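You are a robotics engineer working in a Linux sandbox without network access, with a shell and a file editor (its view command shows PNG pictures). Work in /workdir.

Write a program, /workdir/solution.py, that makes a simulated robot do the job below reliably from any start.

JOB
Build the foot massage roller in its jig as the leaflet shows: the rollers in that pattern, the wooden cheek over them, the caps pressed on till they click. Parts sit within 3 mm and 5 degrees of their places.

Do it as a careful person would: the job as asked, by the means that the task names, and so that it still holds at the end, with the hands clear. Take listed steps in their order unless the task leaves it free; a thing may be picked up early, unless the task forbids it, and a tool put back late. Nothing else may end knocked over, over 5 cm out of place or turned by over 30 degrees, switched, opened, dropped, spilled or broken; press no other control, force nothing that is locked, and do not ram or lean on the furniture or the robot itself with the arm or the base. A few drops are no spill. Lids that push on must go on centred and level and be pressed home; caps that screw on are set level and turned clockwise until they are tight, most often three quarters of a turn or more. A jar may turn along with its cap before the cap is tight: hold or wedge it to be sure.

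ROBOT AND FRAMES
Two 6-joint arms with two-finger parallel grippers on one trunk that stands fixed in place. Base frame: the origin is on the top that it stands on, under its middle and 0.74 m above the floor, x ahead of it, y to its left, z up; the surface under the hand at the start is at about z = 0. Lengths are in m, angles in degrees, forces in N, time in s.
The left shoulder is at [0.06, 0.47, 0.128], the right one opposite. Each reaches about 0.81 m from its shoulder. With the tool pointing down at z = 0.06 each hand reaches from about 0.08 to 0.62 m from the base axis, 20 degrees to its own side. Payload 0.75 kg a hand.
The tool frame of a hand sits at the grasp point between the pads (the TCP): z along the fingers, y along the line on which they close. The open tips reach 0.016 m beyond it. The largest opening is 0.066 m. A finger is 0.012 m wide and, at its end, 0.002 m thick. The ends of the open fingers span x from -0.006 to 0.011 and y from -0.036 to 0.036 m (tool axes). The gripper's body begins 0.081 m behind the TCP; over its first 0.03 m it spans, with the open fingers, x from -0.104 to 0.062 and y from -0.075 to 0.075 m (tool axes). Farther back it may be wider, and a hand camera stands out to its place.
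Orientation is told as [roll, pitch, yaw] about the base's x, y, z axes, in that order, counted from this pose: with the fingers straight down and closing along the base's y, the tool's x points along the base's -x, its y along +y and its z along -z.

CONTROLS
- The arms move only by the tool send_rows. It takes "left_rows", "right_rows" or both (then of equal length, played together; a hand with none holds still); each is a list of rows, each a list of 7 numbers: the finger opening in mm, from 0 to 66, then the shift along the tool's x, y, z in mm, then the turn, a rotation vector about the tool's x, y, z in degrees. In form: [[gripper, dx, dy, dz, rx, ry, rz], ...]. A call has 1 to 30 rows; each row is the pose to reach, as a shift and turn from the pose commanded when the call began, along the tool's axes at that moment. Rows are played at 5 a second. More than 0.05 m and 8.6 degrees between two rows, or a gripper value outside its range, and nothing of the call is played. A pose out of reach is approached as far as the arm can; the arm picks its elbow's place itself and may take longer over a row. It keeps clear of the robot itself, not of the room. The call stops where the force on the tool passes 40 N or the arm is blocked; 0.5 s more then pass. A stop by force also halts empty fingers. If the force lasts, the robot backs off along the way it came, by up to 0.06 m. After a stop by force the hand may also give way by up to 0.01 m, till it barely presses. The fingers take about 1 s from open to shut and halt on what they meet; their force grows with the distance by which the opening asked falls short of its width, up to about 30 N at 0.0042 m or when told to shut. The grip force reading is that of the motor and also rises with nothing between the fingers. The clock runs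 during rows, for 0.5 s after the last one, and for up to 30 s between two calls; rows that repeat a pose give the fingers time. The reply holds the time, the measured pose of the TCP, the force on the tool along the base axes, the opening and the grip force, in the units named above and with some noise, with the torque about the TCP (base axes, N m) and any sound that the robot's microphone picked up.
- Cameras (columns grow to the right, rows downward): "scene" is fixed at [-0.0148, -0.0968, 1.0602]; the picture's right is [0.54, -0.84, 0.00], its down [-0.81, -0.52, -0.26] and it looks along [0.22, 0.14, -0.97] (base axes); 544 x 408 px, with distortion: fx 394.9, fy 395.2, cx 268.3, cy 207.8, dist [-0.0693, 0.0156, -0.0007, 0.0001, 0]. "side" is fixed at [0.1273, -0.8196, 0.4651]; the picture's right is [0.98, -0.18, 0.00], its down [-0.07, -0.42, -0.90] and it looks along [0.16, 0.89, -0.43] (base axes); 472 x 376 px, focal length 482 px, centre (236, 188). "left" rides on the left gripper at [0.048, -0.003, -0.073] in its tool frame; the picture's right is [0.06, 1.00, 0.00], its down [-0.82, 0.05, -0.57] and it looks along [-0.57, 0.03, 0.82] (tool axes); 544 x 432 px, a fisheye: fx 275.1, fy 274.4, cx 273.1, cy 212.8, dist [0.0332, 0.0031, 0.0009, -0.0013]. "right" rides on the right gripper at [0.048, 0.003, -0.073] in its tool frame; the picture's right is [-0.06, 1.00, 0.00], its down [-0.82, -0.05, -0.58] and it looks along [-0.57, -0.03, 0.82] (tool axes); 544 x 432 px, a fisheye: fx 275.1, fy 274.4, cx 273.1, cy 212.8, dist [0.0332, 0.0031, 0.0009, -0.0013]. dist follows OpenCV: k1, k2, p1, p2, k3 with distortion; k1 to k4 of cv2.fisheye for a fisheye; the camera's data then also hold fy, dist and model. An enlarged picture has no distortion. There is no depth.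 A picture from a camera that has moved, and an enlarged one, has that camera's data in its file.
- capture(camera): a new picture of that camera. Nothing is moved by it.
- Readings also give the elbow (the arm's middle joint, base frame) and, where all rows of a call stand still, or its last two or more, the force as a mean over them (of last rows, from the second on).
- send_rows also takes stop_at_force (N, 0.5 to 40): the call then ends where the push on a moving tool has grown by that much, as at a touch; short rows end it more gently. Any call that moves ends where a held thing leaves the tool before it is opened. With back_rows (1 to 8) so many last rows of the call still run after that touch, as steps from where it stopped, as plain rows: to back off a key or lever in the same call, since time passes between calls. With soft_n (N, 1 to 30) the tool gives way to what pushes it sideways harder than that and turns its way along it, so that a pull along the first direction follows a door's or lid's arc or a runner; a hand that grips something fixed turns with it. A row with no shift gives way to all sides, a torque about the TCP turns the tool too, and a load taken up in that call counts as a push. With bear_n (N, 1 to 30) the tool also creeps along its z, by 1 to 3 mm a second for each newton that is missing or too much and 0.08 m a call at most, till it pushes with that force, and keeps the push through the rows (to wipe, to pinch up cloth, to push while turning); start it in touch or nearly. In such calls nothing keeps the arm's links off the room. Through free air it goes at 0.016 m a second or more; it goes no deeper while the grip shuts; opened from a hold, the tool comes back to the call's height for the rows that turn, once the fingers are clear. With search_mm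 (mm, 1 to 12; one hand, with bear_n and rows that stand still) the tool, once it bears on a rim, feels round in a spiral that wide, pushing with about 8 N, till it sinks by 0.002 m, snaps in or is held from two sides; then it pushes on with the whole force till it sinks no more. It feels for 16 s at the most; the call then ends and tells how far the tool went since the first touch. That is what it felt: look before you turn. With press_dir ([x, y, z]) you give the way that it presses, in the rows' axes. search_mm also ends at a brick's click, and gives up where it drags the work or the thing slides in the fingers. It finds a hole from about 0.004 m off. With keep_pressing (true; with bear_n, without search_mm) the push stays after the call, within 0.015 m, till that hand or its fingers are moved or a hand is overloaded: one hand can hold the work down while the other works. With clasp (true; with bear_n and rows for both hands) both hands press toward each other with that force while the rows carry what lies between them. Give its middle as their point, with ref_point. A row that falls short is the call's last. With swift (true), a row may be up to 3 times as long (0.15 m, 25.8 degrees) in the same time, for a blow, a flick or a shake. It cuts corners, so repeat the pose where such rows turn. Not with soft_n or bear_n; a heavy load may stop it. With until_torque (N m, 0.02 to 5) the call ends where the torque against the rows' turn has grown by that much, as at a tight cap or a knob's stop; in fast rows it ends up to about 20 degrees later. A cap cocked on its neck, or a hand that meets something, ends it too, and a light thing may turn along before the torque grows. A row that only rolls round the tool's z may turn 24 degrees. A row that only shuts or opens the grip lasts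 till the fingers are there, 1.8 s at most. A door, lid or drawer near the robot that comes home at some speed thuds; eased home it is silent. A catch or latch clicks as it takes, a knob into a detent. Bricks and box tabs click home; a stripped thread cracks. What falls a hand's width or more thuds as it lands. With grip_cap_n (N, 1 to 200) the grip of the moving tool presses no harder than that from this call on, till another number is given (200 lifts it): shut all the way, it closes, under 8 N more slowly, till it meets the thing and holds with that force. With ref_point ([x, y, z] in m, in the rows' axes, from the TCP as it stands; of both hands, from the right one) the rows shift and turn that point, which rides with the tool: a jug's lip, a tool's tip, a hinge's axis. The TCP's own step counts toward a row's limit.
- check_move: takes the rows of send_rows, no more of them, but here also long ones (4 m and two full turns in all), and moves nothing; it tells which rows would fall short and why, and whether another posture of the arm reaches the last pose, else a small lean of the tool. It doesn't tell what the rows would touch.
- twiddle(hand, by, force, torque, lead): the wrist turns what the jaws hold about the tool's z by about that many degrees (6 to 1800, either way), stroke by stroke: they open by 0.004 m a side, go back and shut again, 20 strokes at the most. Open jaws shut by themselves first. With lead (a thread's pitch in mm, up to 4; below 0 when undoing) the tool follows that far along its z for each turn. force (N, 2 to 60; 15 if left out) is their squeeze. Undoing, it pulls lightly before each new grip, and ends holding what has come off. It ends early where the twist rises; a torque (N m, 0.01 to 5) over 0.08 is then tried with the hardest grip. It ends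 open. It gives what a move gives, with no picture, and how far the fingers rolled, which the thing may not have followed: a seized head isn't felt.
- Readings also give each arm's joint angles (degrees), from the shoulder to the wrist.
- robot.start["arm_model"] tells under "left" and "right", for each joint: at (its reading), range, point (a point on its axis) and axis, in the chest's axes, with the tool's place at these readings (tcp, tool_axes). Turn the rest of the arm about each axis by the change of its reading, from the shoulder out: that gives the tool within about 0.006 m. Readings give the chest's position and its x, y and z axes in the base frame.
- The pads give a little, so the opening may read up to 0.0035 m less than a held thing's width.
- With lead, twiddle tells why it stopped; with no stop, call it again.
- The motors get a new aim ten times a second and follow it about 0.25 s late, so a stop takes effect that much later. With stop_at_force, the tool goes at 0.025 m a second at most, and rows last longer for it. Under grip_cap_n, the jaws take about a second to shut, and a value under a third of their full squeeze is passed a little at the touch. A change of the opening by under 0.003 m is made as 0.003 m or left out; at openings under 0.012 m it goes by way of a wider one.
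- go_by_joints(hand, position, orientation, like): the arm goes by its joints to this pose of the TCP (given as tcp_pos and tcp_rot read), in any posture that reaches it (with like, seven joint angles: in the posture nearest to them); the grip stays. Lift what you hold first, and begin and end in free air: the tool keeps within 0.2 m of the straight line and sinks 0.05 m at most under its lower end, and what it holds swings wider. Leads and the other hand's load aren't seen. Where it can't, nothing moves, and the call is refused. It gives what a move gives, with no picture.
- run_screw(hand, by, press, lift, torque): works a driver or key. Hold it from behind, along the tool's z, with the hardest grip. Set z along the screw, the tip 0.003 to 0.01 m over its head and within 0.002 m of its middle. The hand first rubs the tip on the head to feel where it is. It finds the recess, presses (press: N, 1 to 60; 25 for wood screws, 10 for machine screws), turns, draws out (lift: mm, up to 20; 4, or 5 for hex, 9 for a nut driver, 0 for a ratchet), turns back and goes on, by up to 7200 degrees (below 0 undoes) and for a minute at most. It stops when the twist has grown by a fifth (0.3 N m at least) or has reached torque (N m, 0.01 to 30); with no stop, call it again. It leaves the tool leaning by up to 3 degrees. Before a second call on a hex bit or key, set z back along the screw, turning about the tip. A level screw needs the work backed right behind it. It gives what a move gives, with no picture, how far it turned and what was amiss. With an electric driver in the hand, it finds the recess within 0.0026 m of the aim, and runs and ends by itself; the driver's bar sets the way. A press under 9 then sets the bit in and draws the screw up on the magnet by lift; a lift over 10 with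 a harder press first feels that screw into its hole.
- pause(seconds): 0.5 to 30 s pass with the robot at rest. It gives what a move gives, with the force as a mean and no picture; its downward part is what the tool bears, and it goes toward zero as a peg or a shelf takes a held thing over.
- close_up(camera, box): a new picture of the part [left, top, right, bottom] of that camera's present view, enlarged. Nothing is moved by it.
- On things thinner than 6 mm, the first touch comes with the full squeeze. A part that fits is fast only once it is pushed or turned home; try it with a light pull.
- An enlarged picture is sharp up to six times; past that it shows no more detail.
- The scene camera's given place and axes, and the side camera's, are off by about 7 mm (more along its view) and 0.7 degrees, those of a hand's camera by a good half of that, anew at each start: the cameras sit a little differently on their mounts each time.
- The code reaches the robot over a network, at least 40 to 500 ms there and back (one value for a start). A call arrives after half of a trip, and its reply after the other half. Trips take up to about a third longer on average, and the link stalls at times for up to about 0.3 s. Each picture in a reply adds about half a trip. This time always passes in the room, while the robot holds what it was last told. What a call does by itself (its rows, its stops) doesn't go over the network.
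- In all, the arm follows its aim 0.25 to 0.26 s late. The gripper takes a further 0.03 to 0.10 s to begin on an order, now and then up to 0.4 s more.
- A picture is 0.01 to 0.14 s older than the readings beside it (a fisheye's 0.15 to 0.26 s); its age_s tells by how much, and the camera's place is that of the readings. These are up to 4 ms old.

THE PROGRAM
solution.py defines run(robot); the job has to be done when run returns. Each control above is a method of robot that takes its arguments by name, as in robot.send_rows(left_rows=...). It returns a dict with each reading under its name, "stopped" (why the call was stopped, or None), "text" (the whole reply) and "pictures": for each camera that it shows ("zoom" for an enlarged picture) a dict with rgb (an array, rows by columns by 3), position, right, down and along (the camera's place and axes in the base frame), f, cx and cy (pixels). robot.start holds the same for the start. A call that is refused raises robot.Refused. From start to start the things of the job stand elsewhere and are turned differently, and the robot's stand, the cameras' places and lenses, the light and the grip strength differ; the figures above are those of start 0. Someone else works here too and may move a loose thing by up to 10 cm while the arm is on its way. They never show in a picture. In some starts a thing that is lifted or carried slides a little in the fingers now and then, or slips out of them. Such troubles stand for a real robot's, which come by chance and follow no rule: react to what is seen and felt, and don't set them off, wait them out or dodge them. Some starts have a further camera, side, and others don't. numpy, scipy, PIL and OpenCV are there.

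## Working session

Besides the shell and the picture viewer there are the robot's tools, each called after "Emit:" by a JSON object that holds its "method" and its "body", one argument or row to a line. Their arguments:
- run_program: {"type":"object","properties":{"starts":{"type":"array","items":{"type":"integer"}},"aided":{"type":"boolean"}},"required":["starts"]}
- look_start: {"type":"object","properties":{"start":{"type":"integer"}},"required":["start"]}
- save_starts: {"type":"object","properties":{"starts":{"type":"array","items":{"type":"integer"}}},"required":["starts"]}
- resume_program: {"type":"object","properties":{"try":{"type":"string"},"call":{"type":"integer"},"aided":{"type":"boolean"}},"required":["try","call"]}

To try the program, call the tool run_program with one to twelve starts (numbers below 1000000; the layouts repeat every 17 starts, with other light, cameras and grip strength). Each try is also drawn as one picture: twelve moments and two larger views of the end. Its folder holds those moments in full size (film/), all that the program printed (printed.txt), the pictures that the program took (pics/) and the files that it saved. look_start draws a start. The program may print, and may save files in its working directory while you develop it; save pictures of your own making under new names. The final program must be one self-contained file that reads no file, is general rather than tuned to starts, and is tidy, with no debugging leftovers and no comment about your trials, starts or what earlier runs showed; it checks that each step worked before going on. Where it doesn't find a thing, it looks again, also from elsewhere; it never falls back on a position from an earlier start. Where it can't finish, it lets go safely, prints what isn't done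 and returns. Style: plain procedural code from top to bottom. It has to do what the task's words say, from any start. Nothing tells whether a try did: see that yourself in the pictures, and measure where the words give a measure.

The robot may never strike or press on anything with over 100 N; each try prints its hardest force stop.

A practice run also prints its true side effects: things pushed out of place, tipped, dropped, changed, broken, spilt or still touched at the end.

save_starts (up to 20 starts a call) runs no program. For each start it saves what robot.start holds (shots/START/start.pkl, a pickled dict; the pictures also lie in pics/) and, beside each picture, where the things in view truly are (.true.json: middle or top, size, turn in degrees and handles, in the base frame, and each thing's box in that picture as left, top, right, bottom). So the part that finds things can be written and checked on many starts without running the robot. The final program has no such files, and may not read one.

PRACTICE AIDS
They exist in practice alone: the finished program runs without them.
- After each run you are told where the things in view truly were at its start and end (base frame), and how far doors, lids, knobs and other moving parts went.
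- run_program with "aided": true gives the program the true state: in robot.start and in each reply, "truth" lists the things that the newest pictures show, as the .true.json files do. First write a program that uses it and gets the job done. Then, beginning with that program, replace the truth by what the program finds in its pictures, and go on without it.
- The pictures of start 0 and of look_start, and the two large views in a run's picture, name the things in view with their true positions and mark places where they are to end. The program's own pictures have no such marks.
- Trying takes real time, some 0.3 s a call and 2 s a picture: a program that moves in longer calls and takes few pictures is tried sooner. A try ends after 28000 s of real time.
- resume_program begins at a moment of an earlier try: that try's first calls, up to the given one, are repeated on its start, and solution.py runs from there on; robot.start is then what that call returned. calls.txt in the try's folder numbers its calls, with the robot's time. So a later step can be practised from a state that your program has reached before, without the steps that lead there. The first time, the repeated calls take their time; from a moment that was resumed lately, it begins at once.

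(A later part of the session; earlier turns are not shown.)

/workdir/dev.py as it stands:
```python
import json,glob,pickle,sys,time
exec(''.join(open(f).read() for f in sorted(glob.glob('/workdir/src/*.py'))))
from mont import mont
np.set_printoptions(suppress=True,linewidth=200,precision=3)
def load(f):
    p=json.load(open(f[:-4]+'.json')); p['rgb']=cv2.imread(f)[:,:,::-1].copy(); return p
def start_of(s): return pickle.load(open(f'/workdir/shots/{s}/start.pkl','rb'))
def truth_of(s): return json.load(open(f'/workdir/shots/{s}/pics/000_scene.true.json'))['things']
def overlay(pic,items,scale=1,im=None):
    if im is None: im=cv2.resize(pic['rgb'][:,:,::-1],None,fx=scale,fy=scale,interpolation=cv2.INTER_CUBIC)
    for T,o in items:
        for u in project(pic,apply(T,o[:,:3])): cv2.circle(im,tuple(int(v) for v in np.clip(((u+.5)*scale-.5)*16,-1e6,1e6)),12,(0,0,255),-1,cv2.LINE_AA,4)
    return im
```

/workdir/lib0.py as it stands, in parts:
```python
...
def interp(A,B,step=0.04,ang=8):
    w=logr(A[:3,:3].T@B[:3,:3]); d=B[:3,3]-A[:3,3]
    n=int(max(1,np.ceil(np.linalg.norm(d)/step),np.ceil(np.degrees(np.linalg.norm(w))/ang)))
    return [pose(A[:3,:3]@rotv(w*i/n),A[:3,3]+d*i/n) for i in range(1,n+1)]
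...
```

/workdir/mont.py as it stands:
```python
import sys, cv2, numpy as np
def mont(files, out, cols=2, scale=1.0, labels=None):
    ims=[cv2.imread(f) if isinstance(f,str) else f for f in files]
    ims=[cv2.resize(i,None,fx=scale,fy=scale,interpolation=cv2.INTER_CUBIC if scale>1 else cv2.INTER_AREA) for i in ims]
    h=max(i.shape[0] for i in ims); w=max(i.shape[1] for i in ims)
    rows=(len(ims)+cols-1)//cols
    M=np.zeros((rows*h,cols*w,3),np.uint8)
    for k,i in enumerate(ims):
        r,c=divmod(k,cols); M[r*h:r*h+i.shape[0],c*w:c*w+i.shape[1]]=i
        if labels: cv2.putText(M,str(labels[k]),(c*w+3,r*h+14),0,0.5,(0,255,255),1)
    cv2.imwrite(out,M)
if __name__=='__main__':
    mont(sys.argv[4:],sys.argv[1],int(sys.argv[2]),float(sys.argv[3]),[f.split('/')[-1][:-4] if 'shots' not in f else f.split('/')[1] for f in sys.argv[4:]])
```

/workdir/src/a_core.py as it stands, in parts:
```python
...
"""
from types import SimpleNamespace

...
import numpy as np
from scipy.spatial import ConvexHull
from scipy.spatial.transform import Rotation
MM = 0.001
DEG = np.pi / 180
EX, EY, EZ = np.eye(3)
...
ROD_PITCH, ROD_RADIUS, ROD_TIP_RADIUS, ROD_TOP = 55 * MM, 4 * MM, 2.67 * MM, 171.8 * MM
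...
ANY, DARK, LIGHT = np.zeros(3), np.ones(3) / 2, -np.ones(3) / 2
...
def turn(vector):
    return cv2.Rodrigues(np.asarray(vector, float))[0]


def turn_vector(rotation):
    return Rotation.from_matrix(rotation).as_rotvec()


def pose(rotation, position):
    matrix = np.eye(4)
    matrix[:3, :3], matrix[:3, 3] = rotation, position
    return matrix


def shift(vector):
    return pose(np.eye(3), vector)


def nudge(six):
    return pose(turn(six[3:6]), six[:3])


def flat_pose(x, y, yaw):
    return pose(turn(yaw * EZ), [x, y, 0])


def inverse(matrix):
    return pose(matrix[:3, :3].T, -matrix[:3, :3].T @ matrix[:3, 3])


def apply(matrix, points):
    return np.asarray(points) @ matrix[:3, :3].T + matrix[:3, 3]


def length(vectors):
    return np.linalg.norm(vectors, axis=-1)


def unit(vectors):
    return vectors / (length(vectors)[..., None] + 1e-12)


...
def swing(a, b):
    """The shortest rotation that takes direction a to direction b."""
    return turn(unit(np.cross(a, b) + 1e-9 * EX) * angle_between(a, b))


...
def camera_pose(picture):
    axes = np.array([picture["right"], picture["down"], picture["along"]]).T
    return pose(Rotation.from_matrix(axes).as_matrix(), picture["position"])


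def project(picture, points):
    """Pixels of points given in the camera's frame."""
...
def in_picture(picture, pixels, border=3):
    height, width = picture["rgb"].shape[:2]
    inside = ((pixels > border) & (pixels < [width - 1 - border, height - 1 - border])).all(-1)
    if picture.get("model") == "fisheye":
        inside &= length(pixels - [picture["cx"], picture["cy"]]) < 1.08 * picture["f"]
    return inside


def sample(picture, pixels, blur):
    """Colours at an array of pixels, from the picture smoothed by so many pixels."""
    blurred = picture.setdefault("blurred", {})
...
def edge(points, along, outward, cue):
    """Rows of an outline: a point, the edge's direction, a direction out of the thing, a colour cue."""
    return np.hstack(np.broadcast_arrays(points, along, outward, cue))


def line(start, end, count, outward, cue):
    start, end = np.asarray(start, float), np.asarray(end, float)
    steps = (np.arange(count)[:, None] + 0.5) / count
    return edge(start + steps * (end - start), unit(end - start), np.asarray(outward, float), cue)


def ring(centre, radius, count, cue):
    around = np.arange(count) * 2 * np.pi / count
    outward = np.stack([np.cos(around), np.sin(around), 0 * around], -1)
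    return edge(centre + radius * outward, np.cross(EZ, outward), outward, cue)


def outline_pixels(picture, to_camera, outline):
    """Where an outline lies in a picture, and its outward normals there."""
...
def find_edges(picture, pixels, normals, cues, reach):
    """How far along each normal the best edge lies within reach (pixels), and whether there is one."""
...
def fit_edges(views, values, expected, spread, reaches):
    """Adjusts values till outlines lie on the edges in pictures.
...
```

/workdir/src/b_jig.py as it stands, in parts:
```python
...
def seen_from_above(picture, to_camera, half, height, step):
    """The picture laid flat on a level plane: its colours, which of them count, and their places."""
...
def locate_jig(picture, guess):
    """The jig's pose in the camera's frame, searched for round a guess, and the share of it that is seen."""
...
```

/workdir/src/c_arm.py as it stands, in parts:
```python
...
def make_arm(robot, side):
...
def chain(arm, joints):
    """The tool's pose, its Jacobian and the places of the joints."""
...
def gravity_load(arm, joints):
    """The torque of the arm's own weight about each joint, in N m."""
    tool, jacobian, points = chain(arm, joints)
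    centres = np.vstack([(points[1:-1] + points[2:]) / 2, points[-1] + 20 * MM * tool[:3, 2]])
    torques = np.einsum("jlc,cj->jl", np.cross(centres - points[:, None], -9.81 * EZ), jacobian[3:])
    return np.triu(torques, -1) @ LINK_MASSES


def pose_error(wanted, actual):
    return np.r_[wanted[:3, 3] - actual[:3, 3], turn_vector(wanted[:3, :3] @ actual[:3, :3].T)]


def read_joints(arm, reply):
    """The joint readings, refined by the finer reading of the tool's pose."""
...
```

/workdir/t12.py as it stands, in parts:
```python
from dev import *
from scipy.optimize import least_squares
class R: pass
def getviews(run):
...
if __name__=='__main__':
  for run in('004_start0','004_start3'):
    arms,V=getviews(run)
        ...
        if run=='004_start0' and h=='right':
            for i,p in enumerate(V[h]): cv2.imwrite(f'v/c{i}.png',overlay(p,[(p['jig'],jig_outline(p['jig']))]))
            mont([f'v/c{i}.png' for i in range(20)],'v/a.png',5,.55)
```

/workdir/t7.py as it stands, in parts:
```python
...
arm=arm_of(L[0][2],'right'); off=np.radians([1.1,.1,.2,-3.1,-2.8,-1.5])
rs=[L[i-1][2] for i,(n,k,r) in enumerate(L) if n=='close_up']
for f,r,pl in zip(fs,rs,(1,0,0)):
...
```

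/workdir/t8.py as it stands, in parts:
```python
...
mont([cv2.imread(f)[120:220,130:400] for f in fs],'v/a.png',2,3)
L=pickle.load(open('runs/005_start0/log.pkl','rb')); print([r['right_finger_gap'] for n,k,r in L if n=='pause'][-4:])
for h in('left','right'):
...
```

View /workdir/v/a.png

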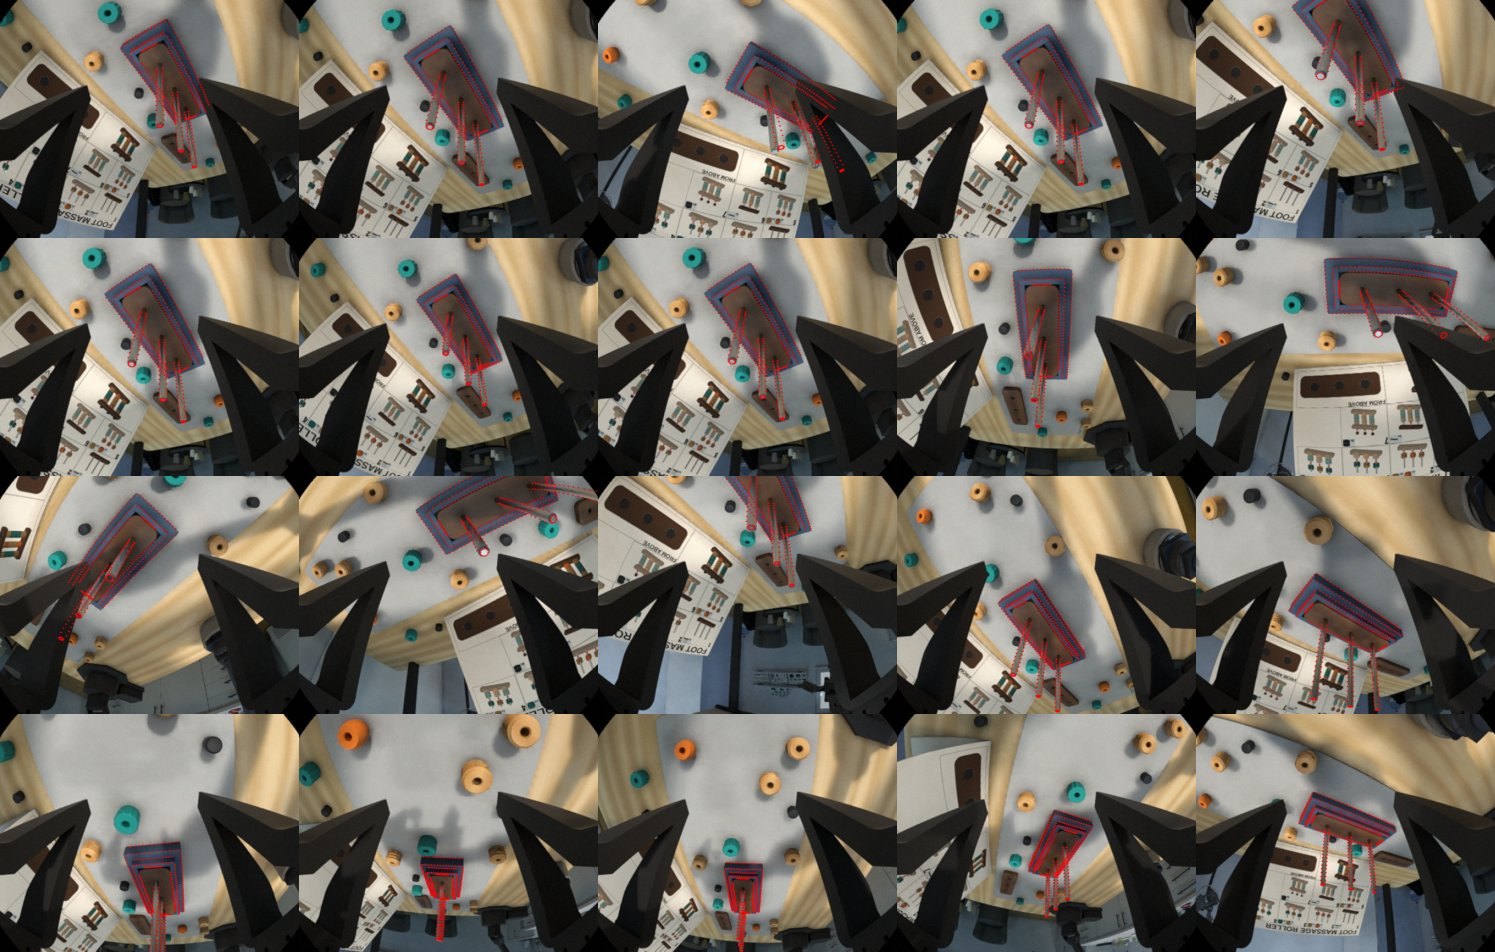

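```bash
cd /workdir; python3 - <<'EOF'
s=open('src/a_core.py').read()
s=s.replace('''        inside &= length(pixels - [picture["cx"], picture["cy"]]) < 1.08 * picture["f"]
    return inside
''','''        inside &= length(pixels - [picture["cx"], picture["cy"]]) < 1.08 * picture["f"]
    if "hidden" in picture:
        columns, rows = np.moveaxis(np.clip(pixels, 0, [width - 1, height - 1]).astype(int), -1, 0)
        inside &= picture["hidden"][rows, columns] == 0
    return inside
''')
s=s.replace("from scipy.spatial import ConvexHull","from scipy.optimize import least_squares\nfrom scipy.spatial import ConvexHull")
s=s.replace("from types import SimpleNamespace","from functools import lru_cache\nfrom types import SimpleNamespace")
open('src/a_core.py','w').write(s)
EOF
cat > src/d_calib.py <<'EOF'

# ---------------------------------------------------------------- the hand's shape, in the tool's frame

# Sections of a finger in mm: z, x from and to, y from and to (counted from the pad).
FINGER_SECTIONS = np.array([[-79, -24, 24, 5, 27], [-42, -28, 28, 4, 27], [-30, -21, 22, 3, 27],
                            [-15, -13, 16, 2, 16], [16, -5, 10, 0, 2.5]]) * MM
# Boxes in mm: the rail, the fisheye camera, the bracket opposite, the wrist.
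BODY_BOXES = np.array([[[-25, -75, -115], [28, 75, -79]], [[28, -22, -110], [62, 22, -76]],
                       [[-118, -24, -152], [-25, 24, -97]], [[-35, -40, -230], [35, 40, -115]]]) * MM
# The corners of a finger as its camera sees it.
FINGER_CORNERS = np.array([[14.8, 15.4, -15], [9, 0.1, 16.3], [-1.1, -0.1, 15.8], [-14.25, 3.5, -20]]) * MM


def box_surface(low, high, spacing):
    ticks = [np.linspace(a, b, int(np.ceil((b - a) / spacing)) + 1) for a, b in zip(low, high)]
    grid = np.stack(np.meshgrid(*ticks), -1).reshape(-1, len(low))
    return grid[((grid == low) | (grid == high)).any(1)]


@lru_cache
def finger_points(gap):
    """Points on the surface of the finger on the side of +y."""
    rows = []
    for z in np.linspace(FINGER_SECTIONS[0, 0], FINGER_SECTIONS[-1, 0], 20):
        x0, x1, y0, y1 = (np.interp(z, FINGER_SECTIONS[:, 0], column) for column in FINGER_SECTIONS.T[1:])
        rows += [(x, y + gap / 2, z) for x, y in box_surface((x0, y0), (x1, y1), 7 * MM)]
    return np.array(rows)


@lru_cache
def hand_points(gap):
    body = [box_surface(low, high, (8 if high[2] > -0.1 else 16) * MM) for low, high in BODY_BOXES]
    return np.vstack([finger_points(gap), finger_points(gap) * [1, -1, 1], *body])


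def finger_outline(gap):
    rows = []
    for sign in (1, -1):
        near, near_tip, far_tip, far = (FINGER_CORNERS + gap / 2 * EY) * [1, sign, 1]
        rows += [line(near, near_tip, 14, EX, DARK), line(near_tip, far_tip, 8, EZ, DARK),
                 line(far_tip, far, 14, -EX, DARK)]
    return np.vstack(rows)


def hide(picture, points):
    """Marks what lies behind the hull of these points (camera's frame) as hidden."""
    mask = picture.setdefault("hidden", np.zeros(picture["rgb"].shape[:2], np.uint8))
    cv2.fillConvexPoly(mask, cv2.convexHull(np.round(project(picture, points)).astype(np.int32)), 1)


def hide_fingers(picture, arm):
    to_camera = inverse(arm.mount @ nudge(arm.errors[12:]))
    for sign in (1, -1):
        hide(picture, apply(to_camera, finger_points(arm.gap) * [1, sign, 1]))


# ---------------------------------------------------------------- calibration

# An arm's errors: the offsets of its joints, their sag for each N m, and the seat of its camera.
USUAL_SAG = np.array([0, 0, -0.12, 0.4, -0.25, 0]) * DEG
ERROR_SPREAD = np.r_[np.array([1, 1, 1, 3, 3, 3]) * DEG, np.array([0.001, 0.03, 0.05, 0.15, 0.15, 0.001]) * DEG,
                     np.repeat([1 * MM, 0.2 * DEG], 3)]


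def joint_errors(arm, joints, errors):
    return errors[:6] + errors[6:12] * gravity_load(arm, joints)


def true_tool(arm, joints):
    return chain(arm, joints + joint_errors(arm, joints, arm.errors))[0]


def true_eye(picture, errors):
    """Where the camera that took a picture really stood."""
    eye = picture["told"] @ nudge(errors[-6:])
    if picture["arm"] is None:
        return eye
    arm, joints = picture["arm"], picture["joints"]
    return chain(arm, joints + joint_errors(arm, joints, errors))[0] @ inverse(chain(arm, joints)[0]) @ eye


def fit_camera_seat(arm, pictures):
    """Finds how the camera sits on the hand from where the open fingers show in its pictures."""
    views = [(picture, lambda six: inverse(arm.mount @ nudge(six)), lambda _: finger_outline(arm.gap))
             for picture in pictures]
    spread = np.repeat([4 * MM, 0.4 * DEG], 3)
    seat, _ = fit_edges(views, np.zeros(6), np.zeros(6), spread, [45, 40, 30, 24, 16, 10, 6, 4, 3, 2])
    arm.errors = np.r_[np.zeros(6), USUAL_SAG, seat]
    for picture in pictures:
        hide_fingers(picture, arm)


def fit_errors(world, pictures):
    """Fits the jig's place and the errors of both arms and the scene camera to pictures of the jig.

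    Returns, for each picture, the share of the jig's outline that the result meets.
    """
    left, right = world.arms
    slots = {"scene": slice(3, 9), "left": slice(9, 27), "right": slice(27, 45)}
    expected = np.r_[world.jig[:2, 3], turn_vector(world.jig[:3, :3])[2], np.zeros(6), left.errors, right.errors]
    spread = np.r_[20 * MM, 20 * MM, 3 * DEG, np.repeat([8 * MM, 0.6 * DEG], 3), ERROR_SPREAD, ERROR_SPREAD]

    def place(picture):
        return lambda values: inverse(true_eye(picture, values[slots[picture["camera"]]])) @ flat_pose(*values[:3])

    views = [(picture, place(picture), jig_outline) for picture in pictures]
    sightings = [(where, *locate_jig(picture, where(expected))) for picture, where, _ in views]
    corners = np.array([[0, -0.1, 0.03], [0, 0.1, 0.03], [0, 0, ROD_TOP]])

    def misfit(scaled):
        values = expected + scaled * spread
        misses = [(apply(where(values), corners) - apply(seen, corners)).ravel() / (0.006 * length(seen[:3, 3]))
                  for where, seen, share in sightings if share > 0.55]
        return np.concatenate([scaled, *misses])

    values = expected + spread * least_squares(misfit, np.zeros(45), loss="soft_l1", max_nfev=25).x
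    values, shares = fit_edges(views, values, expected, spread, [5, 3, 2, 1.5])
    world.jig = flat_pose(*values[:3])
    world.scene_errors, left.errors, right.errors = (values[slot] for slot in slots.values())
    return shares
EOF
cat > t13.py <<'EOF'
from t12 import *
for run,s in(('004_start0',0),('004_start3',3)):
  for sel in([0,8,9,10,13,15],[4,8,9,10,14,17],list(range(20))):
    arms,V=getviews(run); t=time.time()
    sc=load(f'runs/{run}/pics/003_scene.png'); sc.update(arm=None,camera='scene',told=camera_pose(sc))
    J,_=locate_jig(sc,inverse(sc['told'])@flat_pose(.28,0,0)); J=sc['told']@J
    w=SimpleNamespace(arms=[arms['left'],arms['right']],jig=flat_pose(*J[:2,3],0))
    for h in V:
        for p in V[h]: p['camera']=h
        fit_camera_seat(arms[h],[V[h][i] for i in sel])
    seat={h:arms[h].errors[12:].copy() for h in V}
    sh=fit_errors(w,[sc]+[V[h][i] for h in V for i in sel])
    print(run,len(sel),'jig',w.jig[:2,3]*1000,np.degrees(turn_vector(w.jig[:3,:3])[2]).round(2),'t',round(time.time()-t,1),np.round(sh,2)[:13])
    for h in V:
        a=arms[h]; E=[]
        for p in V[h]:
            hide_fingers(p,a); T=inverse(true_eye(p,a.errors))@w.jig
            x,_=fit_edges([(p,lambda x:T@shift([0,0,ROD_TOP])@nudge(x)@shift([0,0,-ROD_TOP]),jig_outline)],np.zeros(6),np.zeros(6),np.repeat([5*MM,1*DEG],3),[4,3,2,1.5]); E.append(x/np.repeat([MM,DEG],3))
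        E=np.array(E); u=np.repeat([MM,DEG],3)
        print('  ',h,'offs',np.degrees(a.errors[:6]).round(1),'sag',np.degrees(a.errors[7:11]).round(2),'seat',((a.errors[12:]-seat[h])/u).round(2),'rms',np.sqrt((E[:15]**2).mean(0)).round(2),'mean',E[:15,:3].mean(0).round(2))
EOF
python3 t13.py
```

```text
004_start0 6 jig [302.495  32.989] 0.47 t 8.3 [0.77 0.76 0.82 0.79 0.84 0.75 0.81 0.69 0.73 0.66 0.77 0.74 0.77]
   left offs [ 0.7  0.3  0.4 -3.6  0.7 -3.3] sag [-0.02 -0.13  0.4  -0.16] seat [ 0.32  1.73 -1.68 -0.12 -0.16 -0.11] rms [0.28 0.61 0.45 0.19 0.24 0.11] mean [-0.23  0.46  0.06]
   right offs [ 1.5  0.8  0.4 -3.  -2.9 -1.4] sag [-0.05 -0.11  0.39 -0.18] seat [ 0.91  0.92 -1.85 -0.2  -0.04 -0.06] rms [0.64 0.71 0.73 0.27 0.21 0.12] mean [-0.12 -0.45 -0.25]
004_start0 6 jig [302.769  31.849] 0.39 t 8.3 [0.78 0.72 0.8  0.73 0.82 0.79 0.65 0.68 0.75 0.62 0.75 0.77 0.71]
   left offs [ 0.7  0.9 -0.3 -3.6  0.9 -3.4] sag [-0.06 -0.1   0.4  -0.15] seat [ 0.25  1.84 -1.24 -0.02 -0.15 -0.1 ] rms [0.2  0.35 0.62 0.13 0.21 0.15] mean [-0.14  0.06 -0.32]
   right offs [ 1.4  0.5  0.8 -3.  -3.  -1.5] sag [-0.05 -0.12  0.4  -0.25] seat [ 0.89  0.9  -0.97 -0.11 -0.06 -0.08] rms [0.63 0.75 0.88 0.29 0.21 0.2 ] mean [ 0.16 -0.55 -0.44]
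004_start0 20 jig [302.383  31.779] 0.34 t 21.6 [0.77 0.76 0.81 0.73 0.8  0.67 0.82 0.78 0.74 0.81 0.78 0.84 0.73]
   left offs [ 0.8  0.9  0.  -3.7  0.9 -3.4] sag [-0.07 -0.17  0.2  -0.  ] seat [ 0.46  1.71 -1.3  -0.08 -0.21 -0.15] rms [0.39 0.37 0.54 0.13 0.28 0.14] mean [-0.35  0.17  0.07]
   right offs [ 1.4  0.7  0.5 -3.  -2.7 -1.4] sag [-0.08 -0.11  0.18  0.01] seat [ 0.99  0.62 -0.82 -0.15 -0.05 -0.07] rms [0.65 0.68 0.73 0.21 0.21 0.2 ] mean [ 0.09 -0.4  -0.09]
004_start3 6 jig [299.946  29.76 ] -0.38 t 6.5 [0.8  0.76 0.81 0.83 0.79 0.83 0.7  0.8  0.84 0.79 0.9  0.85 0.75]
   left offs [ 0.7  0.2  0.1 -1.5 -0.   2.4] sag [-0.01 -0.1   0.38 -0.11] seat [ 0.07  0.73  0.41 -0.14 -0.13 -0.11] rms [0.24 0.17 0.38 0.06 0.08 0.07] mean [ 0.12 -0.03 -0.02]
   right offs [-1.4  0.2  0.   2.7  1.9  0.9] sag [-0.04 -0.11  0.36 -0.12] seat [-0.23 -0.41 -0.19 -0.24  0.06  0.06] rms [0.46 0.42 0.59 0.09 0.1  0.06] mean [ 0.4  0.2 -0.3]
004_start3 6 jig [300.122  29.6  ] -0.42 t 9.3 [0.79 0.73 0.82 0.81 0.76 0.86 0.68 0.83 0.8  0.74 0.86 0.76 0.81]
   left offs [ 0.8  0.3  0.1 -1.5 -0.   2.5] sag [-0.02 -0.1   0.38 -0.11] seat [ 0.06  0.91  0.5  -0.07 -0.13 -0.11] rms [0.28 0.23 0.56 0.07 0.09 0.11] mean [ 0.15 -0.15 -0.33]
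   right offs [-1.3  0.2  0.1  2.6  1.8  1.1] sag [-0.03 -0.13  0.4  -0.19] seat [-0.19 -0.06 -0.57 -0.21  0.05  0.04] rms [0.38 0.66 0.84 0.17 0.09 0.12] mean [ 0.28  0.57 -0.68]
004_start3 20 jig [300.531  29.926] -0.43 t 22.2 [0.79 0.74 0.79 0.75 0.77 0.75 0.75 0.81 0.78 0.82 0.79 0.73 0.81]
   left offs [ 0.7  0.2  0.  -1.6 -0.1  2.5] sag [-0.01 -0.08  0.38 -0.06] seat [ 0.2   0.88  0.27 -0.07 -0.11 -0.09] rms [0.21 0.16 0.39 0.05 0.09 0.11] mean [ 0.04 -0.04 -0.12]
   right offs [-1.4  0.1  0.1  2.6  1.7  1. ] sag [-0.02 -0.12  0.33 -0.16] seat [-0.58  0.14 -0.78 -0.15  0.16  0.14] rms [0.29 0.48 0.62 0.1  0.09 0.09] mean [ 0.17  0.35 -0.41]
```

```bash
cd /workdir
cat > t14.py <<'EOF'
from t12 import *
arms,V=getviews('004_start0'); sc=load('runs/004_start0/pics/003_scene.png'); sc.update(arm=None,camera='scene',told=camera_pose(sc))
w=SimpleNamespace(arms=[arms['left'],arms['right']],jig=flat_pose(.302,.031,0))
for h in V:
    for p in V[h]: p['camera']=h
    fit_camera_seat(arms[h],V[h][::3])
fit_errors(w,[sc]+[V[h][i] for h in V for i in (0,4,8,9,10,13,14,15,17)])
for a in w.arms: a.robot=None
pickle.dump(w,open('w0.pkl','wb'))
EOF
python3 t14.py
cat > t15.py <<'EOF'
from dev import *
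w=pickle.load(open('w0.pkl','rb')); L=pickle.load(open('runs/005_start0/log.pkl','rb')); FS=sorted(glob.glob('runs/005_start0/pics/*_zoom.png')); P=[]
for n,k,r in L:
    if n=='pause': rd=r
    if n=='close_up':
        arm=w.arms[k['camera']=='right']; p=load(FS[len(P)]); p.update(arm=arm,joints=read_joints(arm,rd),told=camera_pose(p)); p['eye']=true_eye(p,arm.errors); P.append(p)
TH=truth_of(0)
PROF={'wood':[(14,13),(17,10)],'teal':[(15.5,13),(16.4,11.5)],'orange':[(13.5,13),(15.5,8.5),(16.6,4.3),(17,0)],'cap':[(7.5,8),(9.3,7.2),(10,5.5)]}
def hull_outline(cloud,to_camera,count,cue):
    seen=apply(to_camera,cloud); facing=seen@swing(EZ,seen.mean(0)); flat=facing[:,:2]/facing[:,2:]
    order=ConvexHull(flat).vertices; order=np.r_[order,order[0]]
    run=np.r_[0,np.cumsum(length(np.diff(flat[order],axis=0)))]
    at=np.linspace(0,run[-1],count,endpoint=False); k=np.searchsorted(run,at,'right')-1
    a,b=cloud[order[k]],cloud[order[k+1]]; pts=a+(b-a)*((at-run[k])/(run[k+1]-run[k]))[:,None]
    return edge(pts,unit(b-a),pts,cue)
def cloud(kind,prof):
    pr=prof+([(r,-z) for r,z in prof] if kind!='cap' else [(10,-8)])
    return np.vstack([ring(z*MM*EZ,r*MM,48,ANY)[:,:3] for r,z in pr])
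ims=[]
for i,p in enumerate(P):
    kind=['wood','orange','teal','cap'][i//2]
    t=min([t for t in TH if kind in t['name']],key=lambda t:length(project(p,apply(inverse(p['eye']),t['centre']))-272))
    T=inverse(p['eye'])@shift(t['centre']); c=cloud(kind,PROF[kind])
    def draw(T):
        o=[hull_outline(c,T,64,ANY)]
        if kind!='cap': o+=[ring(11.5*MM*EZ,4.6*MM,24,DARK),ring(13*MM*EZ,6.1*MM,24,ANY),ring(13*MM*EZ,PROF[kind][0][0]*MM,40,ANY)]
        return np.vstack(o)
    x,sh=fit_edges([(p,lambda x:T@nudge(x),draw)],np.zeros(6),np.zeros(6),np.r_[[4*MM]*3,[3*DEG]*2,1e-4],[30,20,12,8,5,4,3])
    print(kind,t['centre'],x/np.repeat([MM,DEG],3),sh,'px/mm',p['f']*MM/length(T[:3,3]))
    T=T@nudge(x); u=project(p,T[:3,3]).astype(int); im=overlay(p,[(T,draw(T))],1); im=np.pad(im,((200,200),(200,200),(0,0)))[u[1]+10:u[1]+390,u[0]+10:u[0]+390]
    cv2.imwrite(f'v/c{i}.png',im)
mont([f'v/c{i}.png' for i in range(8)],'v/a.png',4,1)
EOF
python3 t15.py
```

```text
wood [0.252, -0.271, 0.021] [ 4.641  0.438 -0.465 -0.004  0.152  0.   ] [np.float64(0.9605263157894737)] px/mm 6.857125664000759
wood [0.252, -0.271, 0.021] [ 4.627 -0.251 -0.368 -0.079  0.041 -0.   ] [np.float64(0.9342105263157895)] px/mm 6.97484319996144
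orange [0.385, -0.331, 0.021] [ 1.793 -1.448  2.638  1.36  -0.352  0.   ] [np.float64(0.3092105263157895)] px/mm 6.845364239719923
orange [0.385, -0.331, 0.021] [ 5.341 -0.392 -1.467 -0.116  0.114 -0.   ] [np.float64(0.9736842105263158)] px/mm 6.829201104411913
teal [0.323, -0.137, 0.021] [ 3.404  1.092  0.656 -0.553  0.758 -0.   ] [np.float64(0.6776315789473685)] px/mm 6.732732734421843
teal [0.323, -0.137, 0.021] [ 3.837  1.002 -0.604  0.27   1.37   0.   ] [np.float64(0.743421052631579)] px/mm 6.808097048164682
cap [0.207, -0.218, 0.016] [ 4.294  0.11  -0.765 -0.033  0.884  0.   ] [np.float64(0.984375)] px/mm 6.545354919416846
cap [0.207, -0.218, 0.016] [ 3.882  0.182 -0.471 -0.022  0.784  0.   ] [np.float64(0.953125)] px/mm 6.452063446975916
```

View /workdir/v/a.png

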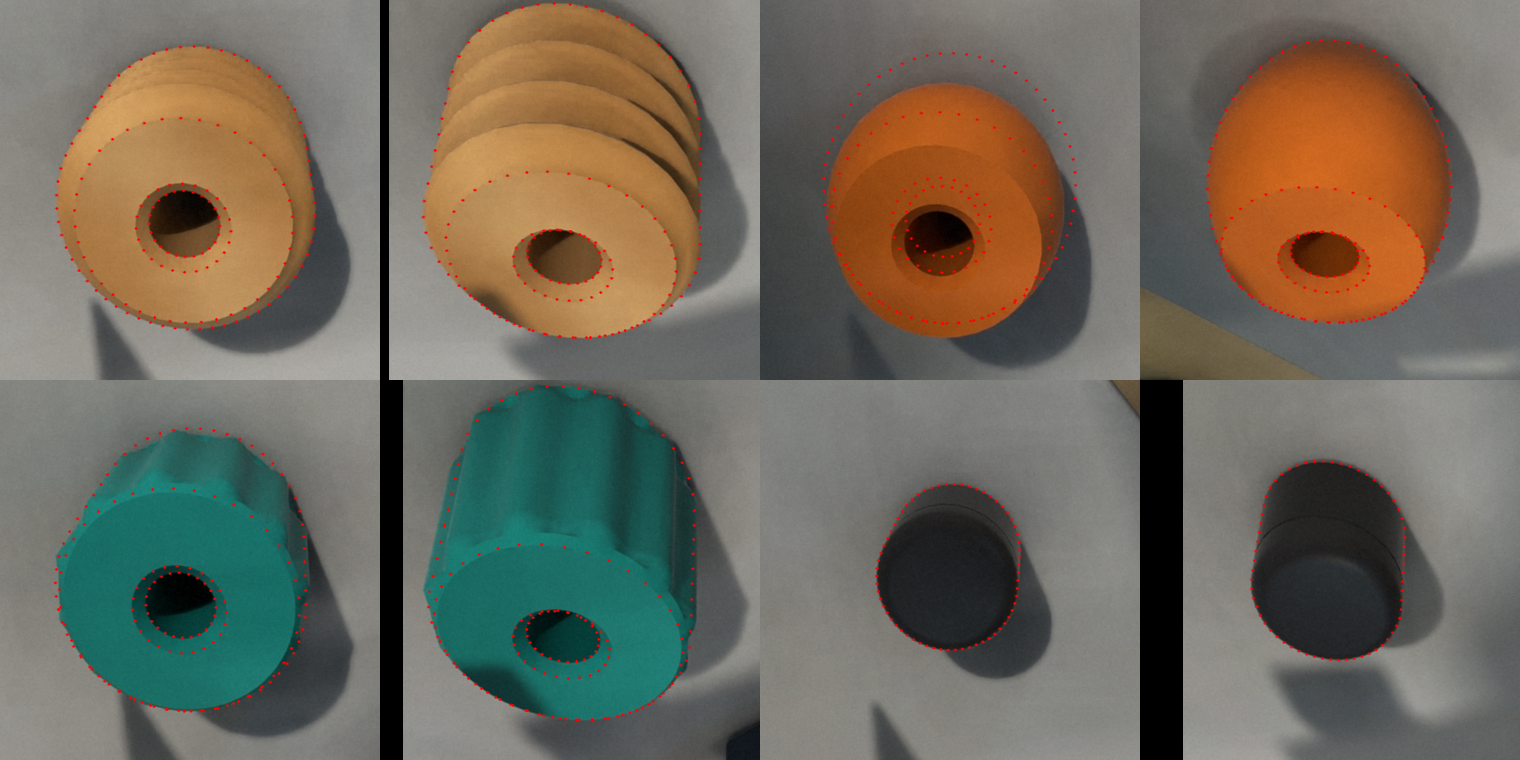

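```bash
cd /workdir; cat > t16.py <<'EOF'
from t12 import *
w=pickle.load(open('w0.pkl','rb')); arms,V=getviews('004_start0'); P=[]
for a in w.arms:
    for p in V[a.side]: p['eye']=true_eye(p,a.errors); hide_fingers(p,a); P.append(p)
sc=load('runs/002_start0/pics/004_zoom.png'); sc.update(arm=None,told=camera_pose(sc)); sc['eye']=true_eye(sc,w.scene_errors); P+=[sc]*3
def L(x): return flat_pose(*x[:3])@pose(turn(-x[3]*EY),[0,0,x[4]])
def outl(x):
    W,H=x[5]/2,x[6]; c=np.array([[0,W,0],[0,-W,0],[H,-W,0],[H,W,0]]); m=c.mean(0)
    return np.vstack([line(c[i],c[(i+1)%4],30,(c[i]+c[(i+1)%4])/2-m,LIGHT) for i in range(4)])
x=np.array([.484,.036,.09,62*DEG,0.003,.413,.305]); sp=np.array([.01,.01,.03,.03,.005,.01,.01])
for reach in(14,10,7,5,4,3,2):
    obs=[]
    for p in P:
        o=outl(x); px,n=outline_pixels(p,inverse(p['eye'])@L(x),o); off,ok=find_edges(p,px,n,o[:,9:],reach); obs.append((px+off[:,None]*n,n,ok&in_picture(p,px)))
    x0=x.copy()
    def res(y):
        X=apply(L(y),outl(y)[:,:3]); return np.r_[np.concatenate([((project(p,apply(inverse(p['eye']),X))-t)*n).sum(1)[ok] for p,(t,n,ok) in zip(P,obs)])/(.3*reach),(y-x0)/sp]
    x=least_squares(res,x,loss='cauchy',x_scale=sp).x
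print(x/[MM,MM,DEG,DEG,MM,MM,MM]); pickle.dump(x,open('leaf.pkl','wb'))
ims=[]
for p in(sc,P[20],P[29],P[9]):
    c,v,pl=seen_from_above(p,inverse(p['eye'])@L(x)@shift([.15,0,0]),(.17,.23),0,.001)
    im=c.transpose(1,0,2)[::-1,::-1,::-1].astype(np.uint8).copy()
    for k in range(0,341,20): cv2.line(im,(0,k),(6,k),(0,0,255))
    for k in range(10,461,20): cv2.line(im,(k,334),(k,340),(0,0,255))
    ims.append(f'v/c{len(ims)}.png'); cv2.imwrite(ims[-1],im)
mont(ims,'v/a.png',2,1.5)
ims=[]
for i in(35,36,37,38,15,16,17,18):
    p=P[i]; ims.append(f'v/c{len(ims)}.png'); cv2.imwrite(ims[-1],overlay(p,[(inverse(p['eye'])@L(x),outl(x))]))
mont(ims,'v/b.png',4,.7)
EOF
python3 t16.py
```

```text
[479.088  33.839   4.905  60.232   6.342 421.56  301.201]
```

View /workdir/v/a.png

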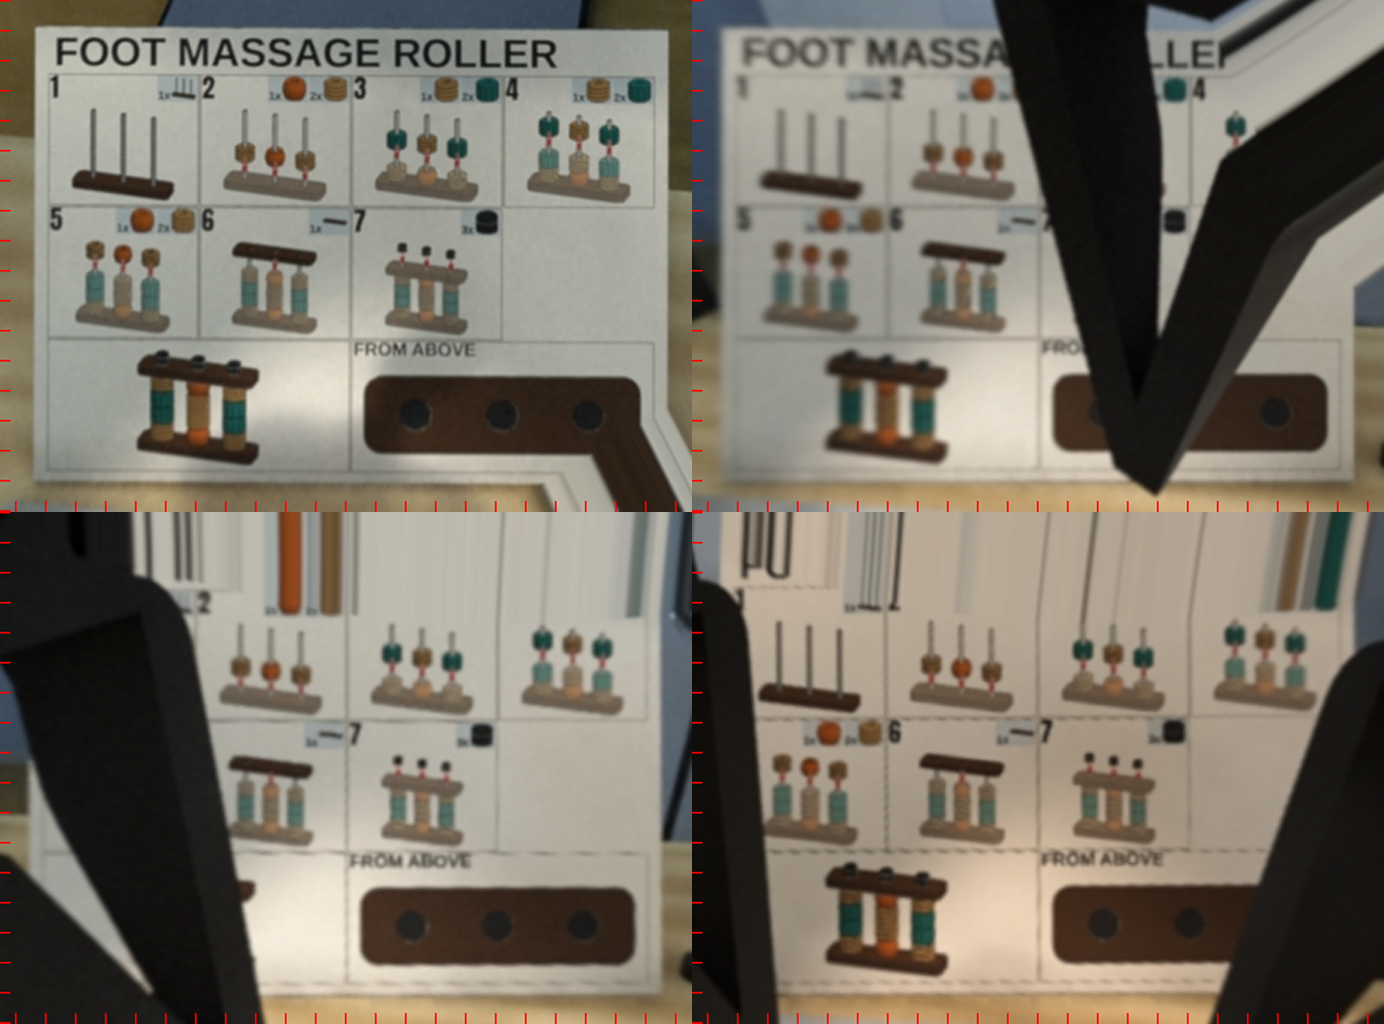

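```bash
cd /workdir; cat >> src/c_arm.py <<'EOF'


def solve_joints(arm, tool, joints):
    """The joint angles near the given ones that come closest to a pose, and whether they reach it."""
    for _ in range(30):
        actual, jacobian, _ = chain(arm, joints)
        error = pose_error(tool, actual)
        if abs(error).max() < 2e-5:
            return joints, True
        step = np.linalg.solve(jacobian.T @ jacobian + 1e-5 * np.eye(6), jacobian.T @ error)
        joints = np.clip(joints + step * min(1, 0.4 / abs(step).max()), *arm.limits.T)
    return joints, False
EOF
cat > t17.py <<'EOF'
from dev import *
class R: pass
D=[]
for run in('004_start0','004_start3','005_start0'):
    L=pickle.load(open(f'runs/{run}/log.pkl','rb')); R.start=L[0][2]; arms={h:make_arm(R,h) for h in('left','right')}; prev={}
    for i,(n,k,r) in enumerate(L):
        if 'cmd' in r and i+1<len(L) and L[i+1][0]=='pause' and 'reach' not in r['text']:
            h,T=r['cmd']; a=arms[h]; q=read_joints(a,L[i+1][2]); c,ok=solve_joints(a,T,q)
            if h in prev: D.append(np.r_[np.degrees(q-c),gravity_load(a,q),np.degrees(c-prev[h]),run[-1]=='3'])
            prev[h]=c
D=np.array(D); print(len(D))
for j in range(6):
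  for st in(0,1):
    m=(abs(D[:,12+j])>1.5)&(D[:,18]==st)&(abs(D[:,j])<3); g=D[m,6+j]; s=np.sign(D[m,12+j]); A=np.c_[g*0+1,g,s,s*abs(g)]
    x=np.linalg.solve(A.T@A+np.diag([.01,.05,.01,.05]),A.T@D[m,j]); print(j,st,m.sum(),'const,g,dir,dir*|g|',x.round(3),'rms',np.std(A@x-D[m,j]).round(2),'g range',g.min().round(1),g.max().round(1))
EOF
python3 t17.py; ls runs/003_start0; head -c 1500 runs/006_start0/out.txt
```

```text
87
0 0 24 const,g,dir,dir*|g| [ 0.021  0.    -0.054  0.   ] rms 0.23 g range 0.0 0.0
0 1 18 const,g,dir,dir*|g| [-0.09  0.   -0.04  0.  ] rms 0.27 g range 0.0 0.0
1 0 40 const,g,dir,dir*|g| [-0.816  0.236  0.031 -0.076] rms 0.45 g range 2.5 7.3
1 1 32 const,g,dir,dir*|g| [-1.223  0.312  0.74  -0.197] rms 0.41 g range 3.1 7.3
2 0 40 const,g,dir,dir*|g| [-1.975  0.673  1.148 -0.391] rms 0.43 g range 3.2 4.3
2 1 32 const,g,dir,dir*|g| [-0.593  0.293  1.421 -0.463] rms 0.52 g range 3.6 4.3
3 0 20 const,g,dir,dir*|g| [-0.008  0.066  0.073 -0.805] rms 0.34 g range -0.2 0.2
3 1 12 const,g,dir,dir*|g| [-0.039 -0.031 -0.173 -0.023] rms 0.15 g range -0.2 0.2
4 0 38 const,g,dir,dir*|g| [-0.099  0.351 -0.19   0.727] rms 0.34 g range -0.3 0.5
4 1 30 const,g,dir,dir*|g| [-0.017  0.617 -0.162  0.043] rms 0.36 g range -0.3 0.5
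5 0 38 const,g,dir,dir*|g| [ 0.028  0.    -0.077  0.   ] rms 0.39 g range -0.0 0.0
5 1 30 const,g,dir,dir*|g| [-0.045 -0.    -0.232 -0.   ] rms 0.27 g range -0.0 0.0
calls.txt
film
film.png
log.pkl
pics
printed.txt
solution.py
go [-0.38 -0.55  1.91  0.09 -0.26 -0.21]
pause [-0.35 -0.4   1.6   0.1  -0.13 -0.2 ] [62.3, 17.0, 0.0, 69.2, -0.6, 80.0, 2.5] [0.2901, -0.0357, 0.2239]
pause [-0.36 -0.38  1.54  0.11 -0.1  -0.25] [62.3, 17.0, 0.0, 69.1, -0.6, 80.0, 2.4] [0.2901, -0.0356, 0.224]
pause [-0.36 -0.36  1.5   0.11 -0.06 -0.25] [62.3, 17.0, 0.0, 69.1, -0.6, 80.1, 2.4] [0.2902, -0.0355, 0.2241]
pause [-0.36 -0.36  1.48  0.11 -0.06 -0.25] [62.3, 17.0, 0.0, 69.1, -0.6, 80.1, 2.4] [0.2902, -0.0354, 0.2242]
  0.0 [-0.35 -0.33  1.43  0.11 -0.04 -0.25] [0. 0. 0. 0. 0. 0.]
  0.2 [-0.09 -0.29  1.39  0.12 -0.04  0.03] [ 0.01  0.02  0.02  0.   -0.01  0.  ]
  0.4 [ 0.18  0.19  1.46  0.29 -0.13  0.35] [-0.    0.01  0.01  0.   -0.01  0.  ]
  0.6 [0.43 0.81 1.47 0.4  0.36 0.56] [-0.01  0.07 -0.04  0.1   0.1  -0.01]
  0.8 [0.59 0.97 1.48 0.68 0.65 0.72] [ 0.02  0.01  0.03  0.01 -0.    0.01]
  1.0 [0.72 0.99 1.62 0.99 0.73 0.86] [0.   0.02 0.04 0.   0.01 0.  ]
  1.2 [1.07 1.08 1.94 1.   0.74 1.24] [0.   0.02 0.04 0.   0.01 0.  ]
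  1.4 [1.32 1.45 2.21 1.12 1.05 1.55] [ 0.01  0.02  0.01  0.    0.03 -0.04]
  1.6 [1.35 1.51 2.39 1.42 1.06 1.65] [ 0.03  0.01  0.08 -0.01 -0.01  0.01]
  1.8 [1.55 1.93 2.52 1.71 1.58 1.64] [ 0.02 -0.01  0.07  0.04 -0.04  0.1 ]
  2.0 [1.7  1.95 2.73 1.99 1.56 1.94] [ 0.   -0.    0.07  0.01 -0.    0.  ]
  1.8 [1.71 1.97 2.78 1.99 1.54 1.94] [ 0.01  0.    0.01  0.   -0.    0.  ]
  1.6 [1.71 2.   2.71 1.78 1.53 1.91] [-0.    0.04 -0.12 -0.    0.   -0.  ]
  1.4 [1.53 2.   2.31 1.4  1.51 1.75] [ 
```

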